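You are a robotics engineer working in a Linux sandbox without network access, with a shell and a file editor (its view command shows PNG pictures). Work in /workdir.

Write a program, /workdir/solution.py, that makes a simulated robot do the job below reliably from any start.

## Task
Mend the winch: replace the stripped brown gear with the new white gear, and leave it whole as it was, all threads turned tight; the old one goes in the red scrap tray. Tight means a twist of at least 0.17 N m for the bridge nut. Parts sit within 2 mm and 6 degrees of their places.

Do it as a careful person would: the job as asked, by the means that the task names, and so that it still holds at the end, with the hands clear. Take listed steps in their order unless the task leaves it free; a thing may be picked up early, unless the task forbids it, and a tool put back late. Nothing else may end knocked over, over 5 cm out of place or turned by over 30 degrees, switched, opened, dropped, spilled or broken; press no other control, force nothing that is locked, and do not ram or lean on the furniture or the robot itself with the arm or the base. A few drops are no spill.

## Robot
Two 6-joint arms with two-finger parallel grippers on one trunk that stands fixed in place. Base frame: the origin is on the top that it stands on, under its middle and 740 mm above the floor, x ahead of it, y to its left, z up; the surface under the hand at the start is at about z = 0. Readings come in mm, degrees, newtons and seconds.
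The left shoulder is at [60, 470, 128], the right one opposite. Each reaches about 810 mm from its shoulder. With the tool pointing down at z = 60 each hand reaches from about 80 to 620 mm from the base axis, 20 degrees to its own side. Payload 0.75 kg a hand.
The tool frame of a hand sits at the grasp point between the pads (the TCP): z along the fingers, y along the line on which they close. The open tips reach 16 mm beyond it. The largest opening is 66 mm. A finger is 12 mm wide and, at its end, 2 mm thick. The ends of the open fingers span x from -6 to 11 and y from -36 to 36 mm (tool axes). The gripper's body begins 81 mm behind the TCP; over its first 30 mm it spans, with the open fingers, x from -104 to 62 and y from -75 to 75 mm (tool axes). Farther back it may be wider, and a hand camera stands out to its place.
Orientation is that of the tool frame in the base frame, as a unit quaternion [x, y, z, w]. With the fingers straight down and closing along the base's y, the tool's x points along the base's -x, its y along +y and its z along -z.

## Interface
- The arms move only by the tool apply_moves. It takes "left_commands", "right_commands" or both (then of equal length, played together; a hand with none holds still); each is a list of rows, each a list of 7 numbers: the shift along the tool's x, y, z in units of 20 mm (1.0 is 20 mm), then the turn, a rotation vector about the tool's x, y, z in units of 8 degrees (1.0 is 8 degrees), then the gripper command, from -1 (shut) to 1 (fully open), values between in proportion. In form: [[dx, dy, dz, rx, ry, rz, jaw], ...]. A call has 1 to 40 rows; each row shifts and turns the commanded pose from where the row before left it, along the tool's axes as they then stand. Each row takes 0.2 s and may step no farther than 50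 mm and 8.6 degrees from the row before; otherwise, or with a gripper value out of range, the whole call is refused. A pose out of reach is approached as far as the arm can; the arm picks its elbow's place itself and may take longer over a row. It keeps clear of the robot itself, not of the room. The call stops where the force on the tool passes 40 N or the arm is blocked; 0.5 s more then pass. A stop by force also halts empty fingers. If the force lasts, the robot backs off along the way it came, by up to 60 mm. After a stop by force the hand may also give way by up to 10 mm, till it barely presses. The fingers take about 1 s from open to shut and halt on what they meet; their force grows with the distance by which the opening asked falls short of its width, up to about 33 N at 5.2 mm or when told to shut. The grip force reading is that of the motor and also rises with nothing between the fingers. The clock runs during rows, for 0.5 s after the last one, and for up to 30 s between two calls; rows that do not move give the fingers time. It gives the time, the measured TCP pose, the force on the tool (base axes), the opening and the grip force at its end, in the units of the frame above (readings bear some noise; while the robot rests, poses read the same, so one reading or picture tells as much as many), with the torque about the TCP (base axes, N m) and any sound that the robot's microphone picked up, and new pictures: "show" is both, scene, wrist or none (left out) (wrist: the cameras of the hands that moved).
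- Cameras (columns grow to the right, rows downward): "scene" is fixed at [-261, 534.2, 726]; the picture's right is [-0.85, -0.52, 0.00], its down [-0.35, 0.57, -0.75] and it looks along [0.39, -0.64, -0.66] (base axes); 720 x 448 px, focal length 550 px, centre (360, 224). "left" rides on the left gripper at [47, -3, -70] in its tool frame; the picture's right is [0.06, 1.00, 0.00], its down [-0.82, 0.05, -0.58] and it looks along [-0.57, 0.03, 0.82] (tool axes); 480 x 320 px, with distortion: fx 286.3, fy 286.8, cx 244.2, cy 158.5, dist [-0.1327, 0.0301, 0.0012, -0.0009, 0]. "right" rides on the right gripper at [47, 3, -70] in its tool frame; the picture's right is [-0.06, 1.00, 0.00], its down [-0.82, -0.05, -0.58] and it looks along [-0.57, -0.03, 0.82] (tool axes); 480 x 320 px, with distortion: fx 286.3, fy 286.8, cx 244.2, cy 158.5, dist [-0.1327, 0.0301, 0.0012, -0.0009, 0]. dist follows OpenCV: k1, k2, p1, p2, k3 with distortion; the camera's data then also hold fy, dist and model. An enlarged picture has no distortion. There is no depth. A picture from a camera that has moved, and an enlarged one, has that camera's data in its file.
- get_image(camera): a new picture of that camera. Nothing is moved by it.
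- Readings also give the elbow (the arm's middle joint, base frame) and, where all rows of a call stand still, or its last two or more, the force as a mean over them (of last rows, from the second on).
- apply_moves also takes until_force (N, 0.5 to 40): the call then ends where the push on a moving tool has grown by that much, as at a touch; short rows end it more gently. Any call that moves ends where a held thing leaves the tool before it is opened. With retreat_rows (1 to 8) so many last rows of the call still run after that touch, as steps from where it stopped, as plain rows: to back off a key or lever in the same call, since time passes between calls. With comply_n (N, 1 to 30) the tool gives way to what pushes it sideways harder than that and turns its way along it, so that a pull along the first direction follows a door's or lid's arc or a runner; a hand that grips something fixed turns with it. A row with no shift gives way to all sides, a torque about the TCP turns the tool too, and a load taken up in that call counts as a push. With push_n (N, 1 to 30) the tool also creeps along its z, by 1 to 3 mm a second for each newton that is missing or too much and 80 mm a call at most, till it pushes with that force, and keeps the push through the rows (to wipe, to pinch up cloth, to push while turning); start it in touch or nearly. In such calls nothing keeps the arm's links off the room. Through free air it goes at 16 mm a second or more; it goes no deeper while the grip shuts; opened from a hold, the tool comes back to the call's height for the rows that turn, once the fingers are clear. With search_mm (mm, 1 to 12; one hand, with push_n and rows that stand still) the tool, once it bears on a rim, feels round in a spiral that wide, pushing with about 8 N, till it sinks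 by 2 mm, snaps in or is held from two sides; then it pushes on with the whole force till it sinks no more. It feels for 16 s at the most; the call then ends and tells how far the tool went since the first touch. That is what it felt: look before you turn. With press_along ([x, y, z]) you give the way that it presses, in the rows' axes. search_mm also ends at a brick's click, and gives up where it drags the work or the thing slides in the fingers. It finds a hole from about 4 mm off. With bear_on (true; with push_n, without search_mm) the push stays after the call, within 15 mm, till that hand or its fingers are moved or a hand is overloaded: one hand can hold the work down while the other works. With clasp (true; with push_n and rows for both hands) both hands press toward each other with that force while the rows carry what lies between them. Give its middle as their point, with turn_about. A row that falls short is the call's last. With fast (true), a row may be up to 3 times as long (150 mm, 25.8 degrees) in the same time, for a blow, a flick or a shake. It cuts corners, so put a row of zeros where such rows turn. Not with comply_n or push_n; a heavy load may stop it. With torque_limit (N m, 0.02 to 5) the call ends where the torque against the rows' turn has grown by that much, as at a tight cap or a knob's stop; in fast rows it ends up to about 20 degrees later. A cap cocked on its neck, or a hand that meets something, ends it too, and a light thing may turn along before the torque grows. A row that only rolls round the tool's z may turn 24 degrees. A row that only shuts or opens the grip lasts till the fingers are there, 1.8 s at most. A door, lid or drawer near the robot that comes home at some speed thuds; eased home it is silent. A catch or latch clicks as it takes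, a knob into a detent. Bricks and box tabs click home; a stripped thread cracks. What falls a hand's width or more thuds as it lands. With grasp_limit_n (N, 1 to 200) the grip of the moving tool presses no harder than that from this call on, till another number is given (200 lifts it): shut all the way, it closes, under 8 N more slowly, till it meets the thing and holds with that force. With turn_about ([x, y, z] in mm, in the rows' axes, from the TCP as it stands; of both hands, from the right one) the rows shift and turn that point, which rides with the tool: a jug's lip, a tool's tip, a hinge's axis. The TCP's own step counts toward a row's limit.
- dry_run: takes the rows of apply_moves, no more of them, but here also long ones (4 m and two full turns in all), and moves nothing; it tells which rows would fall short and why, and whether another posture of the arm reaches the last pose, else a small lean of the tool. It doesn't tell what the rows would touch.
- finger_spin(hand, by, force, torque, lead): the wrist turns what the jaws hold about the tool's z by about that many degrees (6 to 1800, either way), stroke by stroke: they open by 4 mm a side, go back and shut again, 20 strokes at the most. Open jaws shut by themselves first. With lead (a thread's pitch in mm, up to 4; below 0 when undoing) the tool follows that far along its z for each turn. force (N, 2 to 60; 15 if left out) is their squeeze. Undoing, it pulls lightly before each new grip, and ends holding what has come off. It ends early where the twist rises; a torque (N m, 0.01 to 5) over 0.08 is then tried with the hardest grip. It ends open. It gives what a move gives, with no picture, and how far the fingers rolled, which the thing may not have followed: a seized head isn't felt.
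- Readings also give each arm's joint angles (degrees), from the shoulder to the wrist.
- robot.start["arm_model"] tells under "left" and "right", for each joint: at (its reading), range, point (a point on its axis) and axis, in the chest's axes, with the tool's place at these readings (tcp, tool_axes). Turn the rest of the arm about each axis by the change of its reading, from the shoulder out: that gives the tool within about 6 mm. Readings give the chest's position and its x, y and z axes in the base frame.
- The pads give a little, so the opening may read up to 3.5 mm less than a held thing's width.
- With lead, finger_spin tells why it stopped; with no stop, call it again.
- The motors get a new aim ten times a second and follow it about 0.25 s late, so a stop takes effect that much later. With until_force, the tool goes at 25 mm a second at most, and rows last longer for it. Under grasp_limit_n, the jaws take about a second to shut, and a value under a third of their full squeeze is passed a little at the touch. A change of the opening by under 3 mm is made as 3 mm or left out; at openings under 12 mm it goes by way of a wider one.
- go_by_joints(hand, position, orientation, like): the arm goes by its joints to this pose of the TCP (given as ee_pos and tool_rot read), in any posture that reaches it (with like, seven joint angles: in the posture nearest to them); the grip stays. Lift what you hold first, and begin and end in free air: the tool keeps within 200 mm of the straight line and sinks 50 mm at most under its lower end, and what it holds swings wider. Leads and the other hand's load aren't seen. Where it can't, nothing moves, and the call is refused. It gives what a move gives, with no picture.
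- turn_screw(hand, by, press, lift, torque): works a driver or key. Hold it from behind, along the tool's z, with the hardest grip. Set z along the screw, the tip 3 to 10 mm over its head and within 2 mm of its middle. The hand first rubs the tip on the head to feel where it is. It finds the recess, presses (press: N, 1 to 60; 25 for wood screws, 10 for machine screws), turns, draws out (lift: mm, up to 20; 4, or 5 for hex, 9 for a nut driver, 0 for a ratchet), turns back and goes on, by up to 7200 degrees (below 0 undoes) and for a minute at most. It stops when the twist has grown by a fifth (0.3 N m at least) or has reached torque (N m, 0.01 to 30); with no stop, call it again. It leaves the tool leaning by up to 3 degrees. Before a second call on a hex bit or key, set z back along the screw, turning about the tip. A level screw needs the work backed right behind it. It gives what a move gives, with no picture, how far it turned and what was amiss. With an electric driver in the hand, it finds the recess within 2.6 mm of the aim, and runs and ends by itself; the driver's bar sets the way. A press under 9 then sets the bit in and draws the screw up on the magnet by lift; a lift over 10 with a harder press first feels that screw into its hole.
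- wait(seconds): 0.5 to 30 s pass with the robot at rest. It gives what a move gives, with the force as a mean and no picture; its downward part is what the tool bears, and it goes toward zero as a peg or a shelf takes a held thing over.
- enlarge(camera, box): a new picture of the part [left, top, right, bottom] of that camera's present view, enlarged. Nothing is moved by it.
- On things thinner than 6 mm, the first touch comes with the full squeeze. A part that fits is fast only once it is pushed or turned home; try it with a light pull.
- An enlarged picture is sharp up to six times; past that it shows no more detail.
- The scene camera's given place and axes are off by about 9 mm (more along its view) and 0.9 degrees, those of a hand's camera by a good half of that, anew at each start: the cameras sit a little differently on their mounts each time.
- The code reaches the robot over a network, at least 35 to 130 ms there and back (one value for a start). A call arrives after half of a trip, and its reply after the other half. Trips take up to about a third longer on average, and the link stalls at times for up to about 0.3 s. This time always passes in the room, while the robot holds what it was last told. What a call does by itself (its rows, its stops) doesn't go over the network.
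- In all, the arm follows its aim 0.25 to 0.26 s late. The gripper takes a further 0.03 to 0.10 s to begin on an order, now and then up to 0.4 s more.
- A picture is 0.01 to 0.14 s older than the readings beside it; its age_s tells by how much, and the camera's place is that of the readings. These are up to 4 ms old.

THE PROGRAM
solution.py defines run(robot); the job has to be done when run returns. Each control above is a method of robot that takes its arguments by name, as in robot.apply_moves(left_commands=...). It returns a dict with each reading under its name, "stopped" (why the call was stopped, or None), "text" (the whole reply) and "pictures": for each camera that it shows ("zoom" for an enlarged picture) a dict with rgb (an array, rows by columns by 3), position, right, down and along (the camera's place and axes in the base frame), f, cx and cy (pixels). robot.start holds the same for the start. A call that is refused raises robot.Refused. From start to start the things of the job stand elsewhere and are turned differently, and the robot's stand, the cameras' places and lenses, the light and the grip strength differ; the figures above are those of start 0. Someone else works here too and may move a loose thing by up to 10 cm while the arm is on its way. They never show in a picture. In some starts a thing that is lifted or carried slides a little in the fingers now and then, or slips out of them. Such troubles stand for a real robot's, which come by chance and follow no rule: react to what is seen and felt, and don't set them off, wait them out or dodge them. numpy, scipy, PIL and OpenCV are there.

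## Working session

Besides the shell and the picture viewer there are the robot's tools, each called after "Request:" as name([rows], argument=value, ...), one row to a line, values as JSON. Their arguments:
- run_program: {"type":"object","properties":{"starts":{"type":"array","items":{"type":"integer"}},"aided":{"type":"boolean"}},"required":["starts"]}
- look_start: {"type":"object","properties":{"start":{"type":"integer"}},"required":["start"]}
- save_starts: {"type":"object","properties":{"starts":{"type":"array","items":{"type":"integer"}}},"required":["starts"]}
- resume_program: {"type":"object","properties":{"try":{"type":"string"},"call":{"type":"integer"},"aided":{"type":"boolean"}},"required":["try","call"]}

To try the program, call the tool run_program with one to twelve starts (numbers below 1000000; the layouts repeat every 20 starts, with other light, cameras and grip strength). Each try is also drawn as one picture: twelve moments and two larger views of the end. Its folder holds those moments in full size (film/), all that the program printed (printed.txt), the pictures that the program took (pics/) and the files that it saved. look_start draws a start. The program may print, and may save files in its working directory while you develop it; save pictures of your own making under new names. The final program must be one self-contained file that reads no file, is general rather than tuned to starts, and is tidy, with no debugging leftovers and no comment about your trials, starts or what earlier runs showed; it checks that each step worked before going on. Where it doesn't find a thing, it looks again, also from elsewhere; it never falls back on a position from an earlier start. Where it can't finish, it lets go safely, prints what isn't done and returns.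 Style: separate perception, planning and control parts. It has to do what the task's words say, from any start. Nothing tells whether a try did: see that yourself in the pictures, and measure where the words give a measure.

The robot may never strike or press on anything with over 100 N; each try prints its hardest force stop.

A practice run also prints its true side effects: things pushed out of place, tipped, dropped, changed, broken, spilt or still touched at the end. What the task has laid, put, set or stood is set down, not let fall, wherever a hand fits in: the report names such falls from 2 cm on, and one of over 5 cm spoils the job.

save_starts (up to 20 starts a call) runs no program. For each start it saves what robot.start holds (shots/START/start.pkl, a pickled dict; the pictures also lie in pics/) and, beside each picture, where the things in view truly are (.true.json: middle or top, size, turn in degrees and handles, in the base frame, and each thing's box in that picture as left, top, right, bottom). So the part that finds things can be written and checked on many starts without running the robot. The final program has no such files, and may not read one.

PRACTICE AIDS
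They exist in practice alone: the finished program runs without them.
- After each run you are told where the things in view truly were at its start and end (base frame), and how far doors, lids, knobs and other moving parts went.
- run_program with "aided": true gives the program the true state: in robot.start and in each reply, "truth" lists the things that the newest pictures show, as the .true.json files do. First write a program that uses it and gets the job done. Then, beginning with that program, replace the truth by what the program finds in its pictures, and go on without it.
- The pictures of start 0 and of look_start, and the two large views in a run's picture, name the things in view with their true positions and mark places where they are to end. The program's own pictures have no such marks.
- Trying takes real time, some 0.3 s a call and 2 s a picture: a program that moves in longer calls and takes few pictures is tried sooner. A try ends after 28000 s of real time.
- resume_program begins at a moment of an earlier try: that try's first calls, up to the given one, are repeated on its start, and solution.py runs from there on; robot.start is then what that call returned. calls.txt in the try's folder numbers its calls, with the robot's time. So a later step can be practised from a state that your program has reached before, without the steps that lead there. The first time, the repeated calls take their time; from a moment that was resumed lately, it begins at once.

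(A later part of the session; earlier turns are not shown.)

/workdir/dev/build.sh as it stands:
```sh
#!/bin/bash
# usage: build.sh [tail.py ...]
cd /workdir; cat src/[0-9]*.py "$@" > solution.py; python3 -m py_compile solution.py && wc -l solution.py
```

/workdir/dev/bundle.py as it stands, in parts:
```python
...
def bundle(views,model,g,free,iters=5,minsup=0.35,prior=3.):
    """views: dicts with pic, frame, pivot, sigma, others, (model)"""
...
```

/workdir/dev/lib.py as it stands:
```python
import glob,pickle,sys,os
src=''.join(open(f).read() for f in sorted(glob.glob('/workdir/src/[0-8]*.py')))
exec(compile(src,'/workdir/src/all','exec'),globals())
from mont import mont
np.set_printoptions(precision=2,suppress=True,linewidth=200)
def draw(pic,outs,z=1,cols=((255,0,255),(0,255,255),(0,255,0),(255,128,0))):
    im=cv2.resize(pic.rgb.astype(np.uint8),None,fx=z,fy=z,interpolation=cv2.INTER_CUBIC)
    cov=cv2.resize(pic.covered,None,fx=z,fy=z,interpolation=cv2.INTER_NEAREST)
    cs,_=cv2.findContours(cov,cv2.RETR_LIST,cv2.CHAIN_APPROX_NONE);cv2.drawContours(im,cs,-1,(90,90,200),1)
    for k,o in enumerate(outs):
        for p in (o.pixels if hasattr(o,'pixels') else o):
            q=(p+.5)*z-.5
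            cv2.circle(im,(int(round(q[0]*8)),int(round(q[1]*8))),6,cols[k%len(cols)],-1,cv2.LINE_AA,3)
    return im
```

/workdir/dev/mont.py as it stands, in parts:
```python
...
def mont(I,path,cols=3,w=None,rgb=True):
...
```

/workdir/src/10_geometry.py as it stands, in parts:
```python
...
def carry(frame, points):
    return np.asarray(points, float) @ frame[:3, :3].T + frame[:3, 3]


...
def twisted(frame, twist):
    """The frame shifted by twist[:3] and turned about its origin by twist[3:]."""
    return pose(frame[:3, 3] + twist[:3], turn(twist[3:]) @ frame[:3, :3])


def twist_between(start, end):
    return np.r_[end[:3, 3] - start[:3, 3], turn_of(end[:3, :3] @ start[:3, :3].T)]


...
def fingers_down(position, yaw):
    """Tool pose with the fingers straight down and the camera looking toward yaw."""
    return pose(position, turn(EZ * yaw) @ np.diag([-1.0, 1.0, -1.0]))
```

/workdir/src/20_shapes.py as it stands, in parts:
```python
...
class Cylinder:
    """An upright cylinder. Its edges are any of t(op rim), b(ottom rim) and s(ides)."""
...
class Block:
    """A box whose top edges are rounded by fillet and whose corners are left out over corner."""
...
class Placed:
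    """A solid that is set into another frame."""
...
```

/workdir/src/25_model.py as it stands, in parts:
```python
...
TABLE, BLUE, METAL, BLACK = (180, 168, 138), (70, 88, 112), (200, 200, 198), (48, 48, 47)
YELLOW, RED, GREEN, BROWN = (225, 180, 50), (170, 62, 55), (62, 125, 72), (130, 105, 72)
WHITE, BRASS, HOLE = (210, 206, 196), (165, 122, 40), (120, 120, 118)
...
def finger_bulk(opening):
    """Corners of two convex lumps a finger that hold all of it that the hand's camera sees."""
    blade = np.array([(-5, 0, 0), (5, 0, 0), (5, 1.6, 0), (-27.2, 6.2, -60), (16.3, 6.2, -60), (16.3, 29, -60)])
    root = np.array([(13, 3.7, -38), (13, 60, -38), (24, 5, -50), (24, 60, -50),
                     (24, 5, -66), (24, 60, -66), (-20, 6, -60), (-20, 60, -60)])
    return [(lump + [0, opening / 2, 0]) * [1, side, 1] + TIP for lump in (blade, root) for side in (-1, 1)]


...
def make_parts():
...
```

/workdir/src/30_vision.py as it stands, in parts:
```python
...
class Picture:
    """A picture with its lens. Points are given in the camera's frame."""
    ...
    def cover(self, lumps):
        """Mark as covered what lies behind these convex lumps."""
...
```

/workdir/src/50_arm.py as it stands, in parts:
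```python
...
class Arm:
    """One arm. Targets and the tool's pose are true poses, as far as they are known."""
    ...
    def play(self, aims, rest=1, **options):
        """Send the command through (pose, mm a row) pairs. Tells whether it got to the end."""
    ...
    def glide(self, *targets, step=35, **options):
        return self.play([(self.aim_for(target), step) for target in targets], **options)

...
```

```bash
cd /workdir; cat > dev/fric1.py <<'E'
import pickle,numpy as np
np.set_printoptions(precision=2,suppress=True,linewidth=220)
for s in (19,59):
    D=pickle.load(open(f'runs/013_start{s}/fric.pkl','rb'))
    Ps=list(dict.fromkeys(d[0][2] for d in D))
    for P in Ps[:2] if s==19 else Ps[2:]:
        print(s,P)
        for j in range(6):
            r=[d for d in D if d[0]==('j',j,P)]
            print(j,'q',np.array([d[3][j]-r[-1][2][j] for d in r]))
            print('  lag',np.array([d[3][j]-d[2][j] for d in r]))
        for st in (2,20):
            for d in D:
                if d[0]==('z',st,P): print('  z',st,d[2][1:5],d[3]-d[2])
E
python3 dev/fric1.py | head -58
```

```text
19 (235, -140, 190)
0 q [ 0.26  0.7   0.86  1.53  1.76  1.76  1.75  1.52  1.42  0.99  0.62  0.32 -0.08 -0.25 -0.58 -0.89 -0.96 -0.9  -0.67 -0.17 -0.04  0.3   0.65  0.41]
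  lag [-0.14 -0.1  -0.34 -0.07 -0.24  0.06  0.35  0.42  0.62  0.49  0.42  0.42  0.32  0.45  0.42  0.41  0.04 -0.2  -0.27 -0.07 -0.24 -0.2  -0.15  0.41]
1 q [-0.27  0.26  0.4   1.02  1.27  1.28  1.34  1.31  1.27  1.1   0.97  0.59  0.42 -0.02 -0.17 -0.56 -0.67 -0.65 -0.69 -0.53 -0.35 -0.02  0.13  0.13]
  lag [-0.67 -0.54 -0.8  -0.58 -0.73 -0.42 -0.06  0.21  0.47  0.6   0.77  0.69  0.82  0.68  0.83  0.74  0.33  0.05 -0.29 -0.43 -0.55 -0.52 -0.67  0.13]
2 q [ 0.01  0.73  1.13  1.03  1.46  1.5   1.5   1.46  1.14  0.91  0.62  0.33  0.   -0.4  -0.46 -1.02 -1.12 -0.98 -0.77 -0.73 -0.17 -0.07  0.41  0.34]
  lag [-0.39 -0.07 -0.07 -0.57 -0.54 -0.2   0.1   0.36  0.34  0.41  0.42  0.43  0.4   0.3   0.54  0.28 -0.12 -0.28 -0.37 -0.63 -0.37 -0.57 -0.39  0.34]
3 q [-0.02  0.15  0.47  1.37  1.55  1.55  1.06  0.98  0.49  0.49 -0.   -0.   -0.57 -0.9  -1.06 -1.64 -1.39 -1.23 -0.74 -0.74 -0.34  0.07  0.4  -0.01]
  lag [-0.42 -0.65 -0.73 -0.23 -0.45 -0.15 -0.34 -0.12 -0.31 -0.01 -0.2   0.1  -0.17 -0.2  -0.06 -0.34 -0.39 -0.53 -0.34 -0.64 -0.54 -0.43 -0.4  -0.01]
4 q [ 0.28  0.43  0.99  1.69  1.87  1.71  1.73  1.67  0.89  0.9  -0.06 -0.05 -0.37 -0.46 -0.64 -0.95 -0.95 -0.95 -0.53 -0.53  0.12  0.12  0.53  0.37]
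  lag [-0.12 -0.37 -0.21  0.09 -0.13  0.01  0.33  0.57  0.09  0.4  -0.26  0.05  0.03  0.24  0.36  0.35  0.05 -0.25 -0.13 -0.43 -0.08 -0.38 -0.27  0.37]
5 q [ 0.46  0.66  1.08  1.58  1.96  1.96  1.83  1.72  1.52  1.1   0.68  0.47 -0.   -0.36 -0.62 -0.77 -0.78 -0.44 -0.57 -0.05  0.21  0.46  0.88  0.57]
  lag [ 0.06 -0.14 -0.12 -0.02 -0.04  0.26  0.43  0.62  0.72  0.6   0.48  0.57  0.4   0.34  0.38  0.53  0.22  0.26 -0.17  0.05  0.01 -0.04  0.08  0.57]
  z 2 [ 2.78 90.09  0.02 87.18] [ 0.21  0.32  0.42 -0.35 -0.11  0.5 ]
  z 2 [ 2.72 86.35  0.02 90.98] [ 0.22  0.38  0.52 -0.36 -0.11  0.48]
  z 2 [ 2.78 90.09  0.02 87.18] [ 0.2   0.26 -0.48 -0.32  0.2   0.6 ]
  z 2 [ 3.1  93.53  0.02 83.42] [ 0.16 -0.05 -0.53 -0.31  0.24  0.46]
  z 2 [ 3.65 96.7   0.02 79.7 ] [ 0.21 -0.58 -0.33 -0.38  0.17  0.55]
  z 2 [ 3.1  93.53  0.02 83.42] [ 0.2   0.07  0.79 -0.27 -0.31  0.46]
  z 20 [ 2.78 90.09  0.02 87.18] [ 0.21  0.46  0.56 -0.28 -0.14  0.46]
  z 20 [ 2.72 86.35  0.02 90.98] [ 0.22  0.61  0.36 -0.29  0.08  0.45]
  z 20 [ 2.78 90.09  0.02 87.18] [ 0.23  0.46 -0.37 -0.34  0.21  0.48]
  z 20 [ 3.1  93.53  0.02 83.42] [ 0.21  0.18 -0.41 -0.33  0.22  0.48]
  z 20 [ 3.65 96.7   0.02 79.7 ] [ 0.21 -0.44 -0.28 -0.3   0.05  0.39]
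  z 20 [ 3.1  93.53  0.02 83.42] [ 0.22  0.2   0.56 -0.28 -0.04  0.48]
19 (250, -400, 100)
0 q [-0.06  0.19  0.65  0.9   1.61  1.77  1.52  1.26  1.19  0.68  0.37  0.06 -0.2  -0.82 -1.05 -1.24 -1.27 -0.79 -0.51 -0.41 -0.36 -0.08  0.42  0.14]
  lag [-0.46 -0.61 -0.55 -0.7  -0.39  0.07  0.12  0.16  0.39  0.18  0.17  0.16  0.2  -0.12 -0.05  0.06 -0.27 -0.09 -0.11 -0.31 -0.56 -0.58 -0.38  0.14]
1 q [-0.17  0.31  0.79  0.93  1.42  1.41  1.39  1.27  0.75  0.41  0.27 -0.14 -0.32 -0.98 -1.09 -1.62 -1.59 -1.5  -1.2  -0.85 -0.54 -0.06  0.06  0.1 ]
  lag [-0.57 -0.49 -0.41 -0.67 -0.58 -0.29 -0.01  0.17 -0.05 -0.09  0.07 -0.04  0.08 -0.28 -0.09 -0.32 -0.59 -0.8  -0.8  -0.75 -0.74 -0.56 -0.74  0.1 ]
2 q [ 0.15  0.38  0.93  1.14  1.68  1.7   1.69  1.4   1.23  0.98  0.83  0.54  0.18 -0.01 -0.33 -0.61 -0.66 -0.62 -0.42 -0.09  0.06  0.22  0.63  0.67]
  lag [-0.25 -0.42 -0.27 -0.46 -0.32 -0.    0.29  0.3   0.43  0.48  0.63  0.64  0.58  0.69  0.67  0.69  0.34  0.08 -0.02  0.01 -0.14 -0.28 -0.17  0.67]
3 q [ 0.89  1.01  2.03  2.15  2.15  2.28  2.15  2.02  1.52  1.39  1.39  0.51  0.51  0.25  0.13 -0.63 -0.38 -0.13  0.12  0.38  0.38  1.14  1.14  0.76]
  lag [0.49 0.21 0.83 0.55 0.15 0.58 0.75 0.92 0.72 0.89 1.19 0.61 0.91 0.95 1.13 0.67 0.62 0.57 0.52 0.48 0.18 0.64 0.34 0.76]
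4 q [-0.15  0.4   0.63  1.11  1.56  1.56  1.34  0.82  0.79  0.26  0.25 -0.39 -0.41 -0.87 -0.97 -1.53 -1.15 -1.15 -0.95 -0.4  -0.29 -0.18  0.31  0.01]
  lag [-0.55 -0.4  -0.57 -0.49 -0.44 -0.14 -0.06 -0.28 -0.01 -0.24  0.05 -0.29 -0.01 -0.17  0.03 -0.23 -0.15 -0.45 -0.55 -0.3  -0.49 -0.68 -0.49  0.01]
5 q [-0.26  0.62  0.48  0.69  1.82  1.84  1.38  1.22  1.28  0.79  0.8  -0.3  -0.31 -0.49 -1.01 -0.87 -0.87 -0.79 -0.78 -0.79 -0.82 -0.29  0.26 -0.37]
  lag [-0.66 -0.18 -0.72 -0.91 -0.18  0.14 -0.02  0.12  0.48  0.29  0.6  -0.2   0.09  0.21 -0.01  0.43  0.13 -0.09 -0.38 -0.69 -1.02 -0.79 -0.54 -0.37]
  z 2 [-26.18 136.42  -0.02  69.82] [ 0.08  0.06  0.78  0.86 -0.38 -0.47]
  z 2 [-27.58 133.39  -0.02  74.24] [ 0.09  0.06  0.9   0.84 -0.5  -0.39]
  z 2 [-26.18 136.42  -0.02  69.82] [ 0.2  -0.43 -0.19  0.73 -0.18 -0.29]
  z 2 [-24.39 139.25  -0.02  65.2 ] [ 0.2  -0.45 -0.25  0.75 -0.11 -0.24]
  z 2 [-22.18 141.86  -0.02  60.37] [ 0.13 -0.53 -0.16  0.79 -0.12 -0.24]
  z 2 [-24.39 139.25  -0.02  65.2 ] [ 0.1   0.45  0.6   0.89 -0.59 -0.42]
  z 20 [-26.18 136.42  -0.02  69.82] [-0.01  0.2   0.78  0.86 -0.64 -0.46]
  z 20 [-27.58 133.39  -0.02  74.24] [-0.03  0.05  0.84  0.84 -0.44 -0.51]
  z 20 [-26.18 136.42  -0.02  69.82] [-0.02 -0.54 -0.19  0.85 -0.07 -0.45]
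  z 20 [-24.39 139.25  -0.02  65.2 ] [-0.07 -0.87 -0.21  0.88  0.28 -0.41]
  z 20 [-22.18 141.86  -0.02  60.37] [-0.01 -0.7  -0.09  0.79 -0.02 -0.39]
  z 20 [-24.39 139.25  -0.02  65.2 ] [-0.05 -0.02  0.78  0.89 -0.3  -0.56]
59 (235, 180, 190)
0 q [-0.07  0.38  0.91  1.18  1.72  1.73  1.68  1.4   1.06  0.81  0.49  0.31 -0.11 -0.51 -0.57 -1.14 -1.17 -1.12 -0.79 -0.57  0.02  0.    0.31  0.24]
  lag [-0.47 -0.42 -0.29 -0.42 -0.28  0.03  0.28  0.3   0.26  0.31  0.29  0.41  0.29  0.19  0.43  0.16 -0.17 -0.42 -0.39 -0.47 -0.18 -0.5  -0.49  0.24]
1 q [-0.25  0.12  0.75  0.92  1.55  1.7   1.62  1.56  1.3   0.87  0.74  0.5   0.15 -0.2  -0.61 -0.74 -1.   -0.98 -1.01 -1.02 -0.29 -0.37  0.25  0.33]
  lag [-0.65 -0.68 -0.45 -0.68 -0.45 -0.    0.22  0.46  0.5   0.37  0.54  0.6   0.55  0.5   0.39  0.56 -0.   -0.28 -0.61 -0.92 -0.49 -0.87 -0.55  0.33]
2 q [ 0.41  0.84  1.18  1.18  1.99  1.93  1.92  1.5   1.29  1.06  0.62  0.58  0.34  0.   -0.42 -0.63 -0.62 -0.6  -0.57 -0.22 -0.1   0.31  0.45  0.47]
  lag [ 0.01  0.04 -0.02 -0.42 -0.01  0.23  0.52  0.4   0.49  0.56  0.42  0.68  0.74  0.7   0.58  0.67  0.38  0.1  -0.17 -0.12 -0.3  -0.19 -0.35  0.47]
3 q [ 0.16  0.89  0.89  1.45  2.01  1.79  1.79  1.12  1.14  0.56  0.56 -0.02 -0.02 -0.67 -0.58 -1.23 -0.92 -0.92 -0.34 -0.34  0.24  0.24  0.9   0.33]
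```

```bash
cd /workdir; cat > dev/lay.py <<'E'
import pickle,json,glob,numpy as np,cv2,sys
sys.path.insert(0,'dev');from mont import mont
I=[]
for s in range(20):
    st=pickle.load(open(f'shots/{s}/start.pkl','rb'));T={}
    for f in glob.glob(f'shots/{s}/pics/*.true.json'):
        d=json.load(open(f));d=d if isinstance(d,list) else d.get('things',d)
        for t in d: T[t['name']]=t
    im=np.full((300,280,3),230,np.uint8)
    P=lambda x,y:(int(140-y/4.5),int(215-x/3.5)) if 0 else (int(140-y/4),int(230-x/4))
    def box(t,col,sz=None):
        c=t['centre'];w,h=sz or t['size'][:2];a=np.radians(t['yaw']);R=np.array([[np.cos(a),-np.sin(a)],[np.sin(a),np.cos(a)]])
        cv2.polylines(im,[np.array([P(*(np.array(c[:2])+R@[i*w/2,j*h/2])) for i,j in((1,1),(1,-1),(-1,-1),(-1,1))])],True,col,1)
    for n,col in(('leaflet',(0,0,0)),('red scrap tray',(255,0,0)),('bearing bridge',(0,0,255)),('white gear',(0,150,0))):
        if n in T: box(T[n],col)
    for x,y,r in((0,0,45),(60,470,100),(60,-470,100)):cv2.circle(im,P(x,y),int(r/4),(90,90,90),1)
    for k in('left','right'):cv2.drawMarker(im,P(*st[k+'_ee_pos'][:2]),(255,0,255),0,8)
    cv2.putText(im,str(s),(4,16),0,.55,(0,0,0),1);I.append(im[40:280])
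    print(s,*[f"{n.split()[-1][:4]}{np.array(T[n]['centre'][:2]).astype(int)}{T[n]['yaw']:.0f}" for n in('bearing bridge','leaflet') if n in T],st['left_ee_pos'][2],st['right_ee_pos'][2])
mont(I,'pics/m.png',5)
E
python3 dev/lay.py
```

```text
0 brid[135 -50]-90 leaf[425 -14]-87 249.3 251.9
1 brid[ 185 -100]-90 leaf[ 453 -182]-80 324.0 358.8
2 brid[185   0]-90 leaf[482 -38]-85 251.0 250.5
3 brid[235 -50]-90 leaf[461 -85]-83 249.3 252.8
4 brid[ 285 -100]-90 leaf[ 584 -159]-83 244.8 251.5
5 brid[335 -50]-90 leaf[625 -43]-94 249.6 251.4
6 brid[ 135 -100]-90 leaf[401 -49]-91 274.0 280.8
7 brid[285 -50]-90 leaf[579  38]-95 249.4 284.7
8 brid[ 235 -100]-90 leaf[ 510 -191]-88 323.9 353.6
9 brid[185 -50]-90 leaf[470 -25]-92 250.2 281.2
10 brid[ 285 -100]-90 leaf[594 -33]-86 249.6 251.5
11 brid[ 235 -100]-90 leaf[533 -46]-85 245.1 252.1
12 brid[ 185 -100]-90 leaf[ 486 -111]-89 245.8 252.6
13 brid[335 -50]-90 leaf[ 652 -124]-91 278.5 251.5
14 brid[285 -50]-90 leaf[575 -54]-95 249.6 252.1
15 brid[135 -50]-90 leaf[446  28]-92 244.4 251.9
16 brid[135 -50]-90 leaf[ 436 -109]-94 249.3 252.2
17 brid[235 -50]-90 leaf[ 541 -100]-95 249.1 252.2
18 brid[235 -50]-90 leaf[519 -33]-85 284.8 251.2
19 brid[235   0]-90 leaf[554  16]-89 250.2 250.8
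```

View /workdir/pics/m.png

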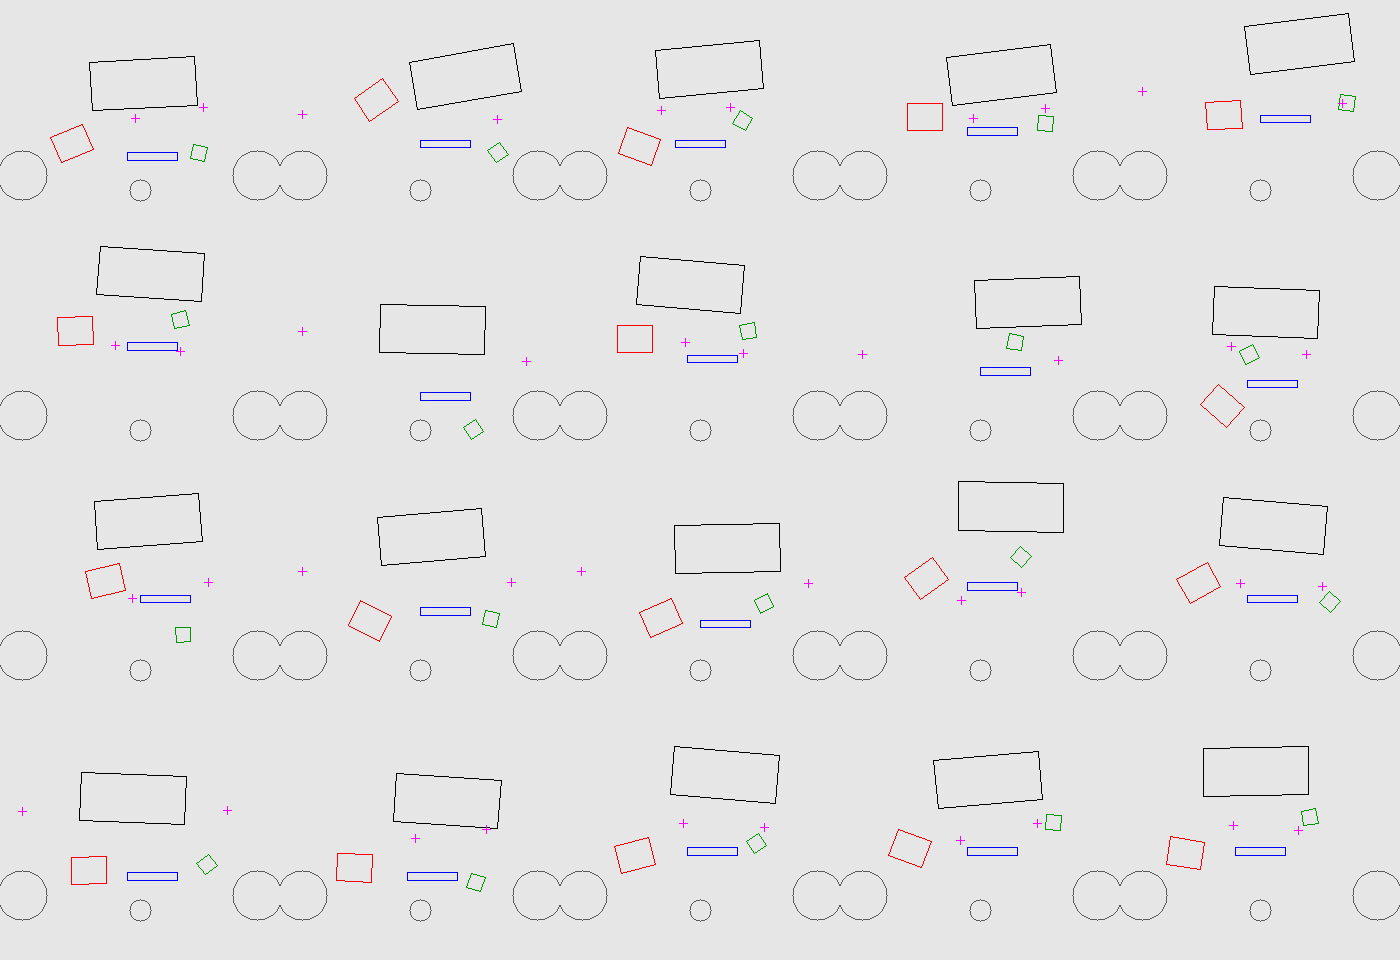

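```bash
cd /workdir; cat > dev/t_fric.py <<'E'
def run(robot):
    out=[]
    arms=[Arm(robot,s) for s in('left','right')]
    for a,sg in zip(arms,(1,-1)): a.glide(fingers_down([300,sg*470,240],0))
    a=arms[1];a.glide(fingers_down([235,-140,190],80))
    base=a.aim;J=a.jacobian;Ji=np.linalg.inv(J)
    def rec(tag,d): out.append((tag,d,Ji@twist_between(base,a.reading),a.joints.copy(),twist_between(base,a.reading)))
    def seq(ds,rest=0): a.play([(twisted(base,J@d),99) for d in ds],rest=rest)
    u=np.array([1,-1,1,1,1,1.])
    for name,prof in (('one',[1.5,1.5,1.5,0]),('three',[1.5,1.5,1.0,.5,0]),('slow',[1.5,1.5]+list(np.linspace(1.35,0,10))),('ease',[2,2,1.2,.6,.3,.15,.05,0])):
        for k in range(16):
            d=np.ones(6)*max(0,k-3)*.04
            seq([d+u*p for p in prof]);rec(name,d)
    for k in range(16):
        d=np.ones(6)*max(0,k-3)*.04
        seq([d+u*p for p in (1.2,-1.1,1,-.9,.8,-.7,.6,-.5,.4,-.3,.2,0)]);rec('dither',d)
    pickle.dump(out,open('fric.pkl','wb'))
E
dev/build.sh dev/hooks.py dev/t_fric.py
```

```text
799 solution.py
```

Request:
run_program(starts=[19], aided=true)

```text
start 19: the program ran to its end; ended at 193 s after 83 calls; force stops 0; side effects: none; picture: runs/014_start19/film.png
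truly, at the start (base frame, mm): white gear middle [371.0, -199.0, 20.0], turned 101.0 degrees; green gear middle [235.0, 0.0, 56.0], turned -90.0 degrees; red gear middle [235.0, -40.0, 72.0], turned -90.0 degrees; bearing bridge middle [235.0, 0.0, 76.0], turned -90.0 degrees; winch drum middle [235.0, -40.0, 92.0], turned -90.0 degrees; bridge nut middle [235.0, 86.0, 87.0], turned -90.0 degrees; bridge nut middle [235.0, -86.0, 87.0], turned -90.0 degrees; stripped brown gear middle [235.0, 40.0, 51.0], turned -90.0 degrees; leaflet middle [554.0, 16.0, 133.0], turned -89.0 degrees; red scrap tray middle [227.0, 298.0, 14.0], turned -99.0 degrees
truly, at the end (base frame, mm): white gear middle [371.0, -199.0, 20.0], turned 101.0 degrees; green gear middle [235.0, 0.0, 56.0], turned -90.0 degrees; red gear middle [235.0, -40.0, 72.0], turned -90.0 degrees; bearing bridge middle [235.0, 0.0, 76.0], turned -90.0 degrees; winch drum middle [235.0, -40.0, 92.0], turned -90.0 degrees; bridge nut middle [235.0, 86.0, 87.0], turned -90.0 degrees; bridge nut middle [235.0, -86.0, 87.0], turned -90.0 degrees; stripped brown gear middle [235.0, 40.0, 51.0], turned -90.0 degrees; scrap tray top [227.0, 298.0, 4.0], turned -99.0 degrees; red scrap tray middle [227.0, 298.0, 14.0], turned -99.0 degrees; leaflet middle [554.0, 16.0, 133.0], turned -89.0 degrees
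```

```bash
cd /workdir; python3 - <<'E'
import pickle,numpy as np
np.set_printoptions(precision=2,suppress=True,linewidth=220)
D=pickle.load(open('runs/014_start19/fric.pkl','rb'))
for n in ('one','three','slow','ease','dither'):
    r=[d for d in D if d[0]==n];L=np.array([d[2]-d[1] for d in r])
    print(n,'mean',L.mean(0),'sd',L.std(0),'same-target sd',L[:4].std(0))
    for j in (0,3): print('   ',j,np.array([d[2][j] for d in r]))
    X=np.array([d[4] for d in r]);t=np.array([[1,d[1][0]] for d in r]);print('   cart sd',(X-t@np.linalg.lstsq(t,X,rcond=None)[0]).std(0))
E
```

```text
one mean [ 0.37 -0.59  0.6  -0.16  0.2   0.43] sd [0.17 0.11 0.2  0.1  0.2  0.23] same-target sd [0.06 0.12 0.3  0.11 0.3  0.13]
    0 [0.17 0.16 0.27 0.3  0.29 0.3  0.29 0.41 0.58 0.63 0.73 0.78 0.94 1.05 0.96 1.14]
    3 [-0.17 -0.34 -0.11 -0.06 -0.13 -0.24  0.06  0.04 -0.06  0.09  0.17  0.26  0.3   0.13  0.39  0.17]
   cart sd [0.66 0.43 0.64 0.1  0.09 0.12]
three mean [ 0.36 -0.41  0.41 -0.13  0.2   0.32] sd [0.13 0.09 0.13 0.15 0.15 0.18] same-target sd [0.15 0.04 0.05 0.12 0.09 0.16]
    0 [0.58 0.42 0.48 0.17 0.22 0.5  0.21 0.65 0.53 0.49 0.68 0.69 0.69 0.81 0.78 0.95]
    3 [-0.17 -0.06 -0.17  0.13  0.04 -0.04  0.3  -0.06  0.04  0.19  0.11  0.26  0.15 -0.    0.24  0.13]
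   cart sd [0.54 0.49 0.28 0.09 0.13 0.09]
slow mean [ 0.79 -0.42  0.33 -0.19 -0.17  0.54] sd [0.28 0.13 0.16 0.17 0.27 0.25] same-target sd [0.08 0.13 0.18 0.13 0.24 0.11]
    0 [0.42 0.43 0.48 0.61 0.44 0.74 0.86 0.77 1.   1.17 1.14 1.47 1.44 1.36 1.53 1.82]
    3 [-0.34 -0.04 -0.3  -0.36  0.09 -0.17  0.06  0.24  0.11  0.04  0.39 -0.04  0.15  0.17 -0.02  0.13]
   cart sd [0.62 0.61 0.42 0.2  0.15 0.15]
ease mean [ 1.24 -0.38  0.25 -0.15 -0.38  0.84] sd [0.09 0.15 0.16 0.1  0.16 0.11] same-target sd [0.08 0.05 0.1  0.07 0.15 0.06]
    0 [1.23 1.1  1.05 1.21 1.2  1.39 1.38 1.33 1.38 1.53 1.63 1.62 1.62 1.68 1.8  1.84]
    3 [-0.17 -0.15 -0.   -0.06 -0.11 -0.19 -0.24  0.11  0.04  0.17  0.19  0.26  0.36  0.19  0.17  0.19]
   cart sd [0.43 0.31 0.4  0.12 0.11 0.1 ]
dither mean [ 1.21  0.05 -0.19 -0.42 -0.4   0.91] sd [0.09 0.13 0.15 0.09 0.17 0.12] same-target sd [0.06 0.07 0.11 0.1  0.22 0.15]
    0 [1.26 1.19 1.11 1.25 1.03 1.28 1.51 1.27 1.45 1.42 1.54 1.45 1.7  1.64 1.71 1.64]
    3 [-0.3  -0.39 -0.39 -0.58 -0.26 -0.28 -0.36 -0.3  -0.19 -0.11 -0.17 -0.19 -0.09  0.15 -0.09 -0.09]
   cart sd [0.73 0.58 0.6  0.18 0.11 0.09]
```

```bash
cd /workdir; cat dev/bundle.py | head -50; cat > dev/fits.py <<'E'
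import pickle,glob,json,cv2,numpy as np
def load(run):
    run=glob.glob(f'/workdir/runs/{run}*')[0];P={};F=[]
    with open(run+'/fits.pkl','rb') as f:
        while 1:
            try:d=pickle.load(f)
            except EOFError:break
            if d['kind']=='pic':P[d['n']]=d
            else:F.append(d)
    return run,P,F
def picture(Picture,d):
    p=Picture(dict(rgb=d['rgb'],f=d['focal'][0],fy=d['focal'][1],cx=d['centre'][0]+.5,cy=d['centre'][1]+.5,dist=d['dist']))
    p.covered=np.unpackbits(d['covered'])[:p.covered.size].reshape(p.covered.shape).copy();return p
def filepic(Picture,run,n):
    f=sorted(glob.glob(f'{run}/pics/{n:03d}_*.png'))[-1];d=json.load(open(f[:-4]+'.json'));d['rgb']=cv2.imread(f)[:,:,::-1];return d
E
cat runs/012_start39/pics/272_zoom.json; grep -E "fit#|==" runs/012_start39/log.txt | awk '{print $1,$2,$3,$4}' | tail -42 | tr '\n' ';'
```

```text
from lib import *
from scipy.spatial import cKDTree
def allpts(solids,frame):
    eye=inverse(frame)[:3,3]
    return np.concatenate([p for s in solids for p,t in s.edges(eye)])
def bundle(views,model,g,free,iters=5,minsup=0.35,prior=3.):
    """views: dicts with pic, frame, pivot, sigma, others, (model)"""
    g=dict(g);g0=dict(g)
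    for it in range(iters):
        H=np.eye(len(free))/prior**2;b=np.array([g0[k]-g[k] for k in free])/prior**2;sup=[]
        for v in views:
            m=v.get('model',model)
            f=Fit(v['pic'],m(g),v['frame'],v['pivot'],v['sigma'],v.get('others',()),search=False)
            v['frame']=f.frame;v['fit']=f;sup.append(f.support)
            if f.support<minsup:continue
            o,S=f.linearise()
            pl,st=edge_peaks(o.profiles(v['pic'],12));st=st**2/(st**2+.07**2)
            wd=max(1.0,(4,3,2,1.5,1,1,1,1,1,1)[it]*min(1,o.scale/3))
            mer=st*np.exp(-.5*(pl/wd)**2);ch=mer.argmax(1);r=pl[np.arange(len(pl)),ch];w=mer.max(1)
            P=allpts(m(g),f.frame);idx=cKDTree(P).query(o.points)[1]
            J=[]
            for k in free:
                for e in(1e-3,-1e-3):
                    Q=allpts(m({**g,k:g[k]+e}),f.frame)
                    if len(Q)==len(P):break
                J.append(((v['pic'].project(carry(f.frame,Q[idx]))-o.pixels)*o.normal).sum(1)/e)
            J=np.array(J).T
            A=(S.T*w)@S+np.diag(f.sigma**-2.);B=(S.T*w)@J
            H+=(J.T*w)@J-B.T@np.linalg.solve(A,B);b+=J.T@(w*r)-B.T@np.linalg.solve(A,S.T@(w*r))
        d=np.linalg.solve(H,b)
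        for k,x in zip(free,d):g[k]+=x
    sd=np.sqrt(np.diag(np.linalg.inv(H)))
    print('support',np.array(sup));print(' '.join(f'{k}={g[k]:.2f}({s:.2f})' for k,s in zip(free,sd)))
    return g
{"position": [205.7, -85.0, 183.1], "right": [0.0355, 0.9994, 0.0012], "down": [0.8226, -0.03, 0.5679], "along": [0.5675, -0.0192, -0.8232], "f": 628.1, "cx": 237.7, "cy": 294.4, "age_s": 0.124}fit#29 sight_winch n=309 sup=0.83;fit#30 sight_winch n=305 sup=0.84;fit#31 sight_winch n=289 sup=0.85;fit#32 sight_winch n=200 sup=0.89;fit#33 sight_held n=119 sup=0.97;fit#33 sight_winch n=58 sup=0.93;== park bridge ;fit#34 sight_winch n=649 sup=0.92;fit#35 sight_winch n=470 sup=0.88;== grab red gear;fit#36 sight_winch n=512 sup=0.89;fit#37 sight_winch n=513 sup=0.90;fit#38 sight_winch n=512 sup=0.90;fit#39 sight_winch n=511 sup=0.90;fit#40 sight_winch n=442 sup=0.90;fit#41 sight_winch n=329 sup=0.89;fit#42 sight_held n=36 sup=0.69;fit#42 sight_winch n=277 sup=0.89;== park red gear;fit#43 sight_winch n=615 sup=0.89;fit#44 sight_winch n=424 sup=0.83;== grab green gear;fit#45 sight_winch n=422 sup=0.86;fit#46 sight_winch n=418 sup=0.88;fit#47 sight_winch n=405 sup=0.89;fit#48 sight_winch n=294 sup=0.89;fit#49 sight_held n=73 sup=0.79;fit#49 sight_winch n=190 sup=0.88;== park green gear;== grab brown gear;fit#50 sight_winch n=497 sup=0.86;fit#51 sight_winch n=500 sup=0.85;fit#52 sight_winch n=404 sup=0.85;fit#53 sight_winch n=302 sup=0.84;fit#54 sight_held n=65 sup=0.82;fit#54 sight_winch n=228 sup=0.89;== park brown gear;fit#55 sight_winch n=496 sup=0.91;fit#56 sight_winch n=365 sup=0.83;fit#57 sight_winch n=256 sup=0.90;fit#58 sight_winch n=339 sup=0.86;fit#59 sight_winch n=420 sup=0.82;
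```

```bash
cd /workdir; cat > dev/geo3.py <<'E'
import sys;sys.path.insert(0,'/workdir/dev')
from bundle import *
import fits,json
run,P,F=fits.load('012_start39')
G=dict(st=88,str_=2.2,sr=3,pt=78,ptr=2,pr=3,p3=66,cr=7,hr=9.5,ht=20,jr=7,jt=30,bh=7.8,sh=3.3,bx0=-15,bx1=15,by=116,ghr=7,gbr=4.7)
def model(g,fitted):
    S=[Block([-37,-100,0],[62.5,100,30],BLUE,fillet=2.5,corner=4,edges="t"),Cylinder(40.4,40,14.5,31,38.5,BRASS,""),Cylinder(40.4,40,9.6,31,39.2,BRASS,"t")]
    S+=[Block([g['bx0'],-g['by'],0],[g['bx1'],g['by'],2],METAL,corner=1,edges='t')]
    for y in(-86,86): S+=[Cylinder(0,y,7,30,72,METAL),Cylinder(0,y,g['sr'],72,g['st']-1,HOLE,"s",1),Cylinder(0,y,g['str_'],80,g['st'],METAL,"t")]
    for y,c,t in((40,31,g['pt']),(0,41,g['pt']),(-40,51,g['p3'])): S+=[Cylinder(0,y,g['cr'],30,c,BRASS),Cylinder(0,y,g['pr'],c,t-2,HOLE,"s"),Cylinder(0,y,g['ptr'],c,t,METAL,"t")]
    parts=make_parts()
    parts['red gear'].solids=[Cylinder(0,0,29.5,0,7.5,RED,""),Cylinder(0,0,24.5,0,8,RED,"t"),Cylinder(0,0,g['hr'],8,g['ht'],RED,"tb",1),Cylinder(0,0,g['jr'],g['ht'],g['jt'],RED,"t",1),Cylinder(0,0,6.5,g['jt'],42,RED,"")]
    parts['bridge'].solids=[Block([-15,-100,0],[15,100,8],METAL,corner=8),*(Cylinder(0,y,g['sh'],7,8.01,HOLE,"t") for y in(-86,0,40,86)),Cylinder(0,-40,g['bh'],7,8.01,RED,"t",1)]
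    for n in fitted:S+=[Placed(s,parts[n].seat) for s in parts[n].solids]
    return S
V=[]
zoom={34:202,35:205,43:226,44:228,55:265,56:267,57:272,58:274,59:276,27:177,28:179}
for f in F:
    if f['who']!='sight_winch' or f['others'] or f['n']<25:continue
    fitted=[n for n,p in f['state']['parts'].items() if p[1]]
    if 'near nut' in fitted: continue
    pic=fits.picture(Picture,P[f['n']]);m=lambda g,k=fitted:model(g,k)
    if f['n'] in(36,37,38,45,46,30,50,41,48,53,32):continue
    V.append(dict(pic=pic,frame=f['frame'],pivot=f['pivot'],sigma=[2,2,2,.6,.6,.6],model=m,n=f['n']))
    if f['n'] in zoom and f['n']>30:
        z=Picture(fits.filepic(Picture,run,zoom[f['n']]));tool,mount,_,_,op,_=f['state']['arms']['right']
        z.cover([carry(mount,l) for l in finger_bulk(op)])
        V.append(dict(pic=z,frame=f['frame'],pivot=f['pivot'],sigma=[.3,.3,.3,.1,.1,.1],model=m,n=zoom[f['n']]))
print([v['n'] for v in V])
g=bundle(V,None,G,[k for k in G if k not in('ghr','gbr')],iters=6)
mont([draw(v['pic'],[v['fit'].outline]) for v in V if v['n'] in(29,40,202,205,267,272,274,276,228)],'pics/m.png',3)
E
time python3 dev/geo3.py
```

```text
[25, 26, 27, 28, 29, 31, 34, 202, 35, 205, 39, 40, 43, 226, 44, 228, 47, 51, 52, 55, 265, 56, 267, 57, 272, 58, 274, 59, 276]
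support [0.92 0.87 0.89 0.87 0.86 0.84 0.87 0.75 0.86 0.77 0.87 0.85 0.88 0.83 0.83 0.81 0.89 0.88 0.86 0.88 0.86 0.85 0.86 0.88 0.88 0.86 0.76 0.84 0.78]
st=87.06(0.08) str_=2.12(0.03) sr=2.94(0.02) pt=78.47(0.07) ptr=1.87(0.02) pr=2.94(0.02) p3=64.37(0.11) cr=6.90(0.02) hr=8.71(0.04) ht=22.40(0.15) jr=6.66(0.06) jt=31.08(0.20) bh=8.36(0.05) sh=3.21(0.04) bx0=-14.84(0.68) bx1=15.70(0.24) by=118.32(0.07)
real	0m14.693s
user	0m14.482s
sys	0m0.255s
```

View /workdir/pics/m.png

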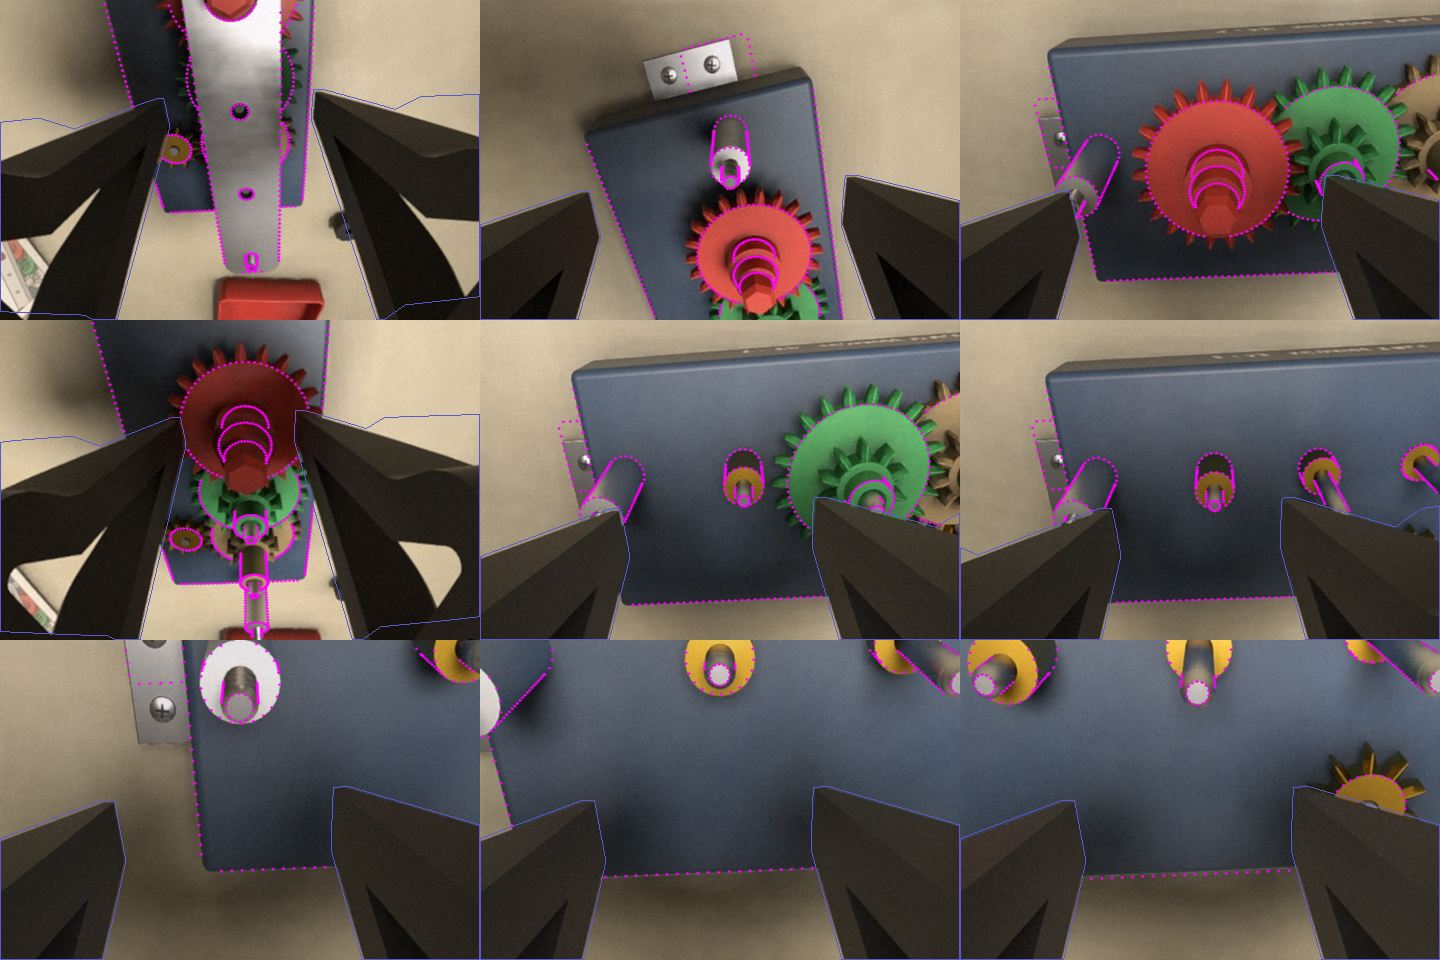

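```bash
cd /workdir; awk '/== /{n=$0} / 3[23]\.[0-9] $/{for(i=1;i<=NF;i++) if($i=="w") print n,$(i+1)}' runs/012_start39/log.txt | uniq | grep -v nut | tr '\n' ';'; sed -i 's/hr=9.5,ht=20,jr=7,jt=30,bh=7.8,sh=3.3,bx0=-15,bx1=15,by=116/hr=10,ht=20,jr=8,jt=30,bh=8.3,sh=3.3,bx0=-8,bx1=33,by=118/; s/st=88/st=87/;s/p3=66/p3=64.5/; s/in(29,40,202,205,267,272,274,276,228)/in(40,202,205)/' dev/geo3.py; python3 dev/geo3.py | tail -1
```

```text
== grab drum 35.4;== park drum 35.4;== grab bridge 29.2;== park bridge 29.2;== grab red gear 20.3;== park red gear 20.3;== park red gear 20.4;== grab green gear 12.7;== park green gear 12.7;== grab brown gear 12.7;== park brown gear 12.7;st=87.04(0.08) str_=2.14(0.03) sr=2.93(0.02) pt=78.43(0.07) ptr=1.86(0.02) pr=2.95(0.02) p3=64.34(0.11) cr=6.89(0.02) hr=10.98(0.03) ht=19.67(0.12) jr=8.12(0.03) jt=29.75(0.13) bh=8.25(0.05) sh=3.19(0.04) bx0=-7.30(0.09) bx1=32.71(0.09) by=118.20(0.06)
```

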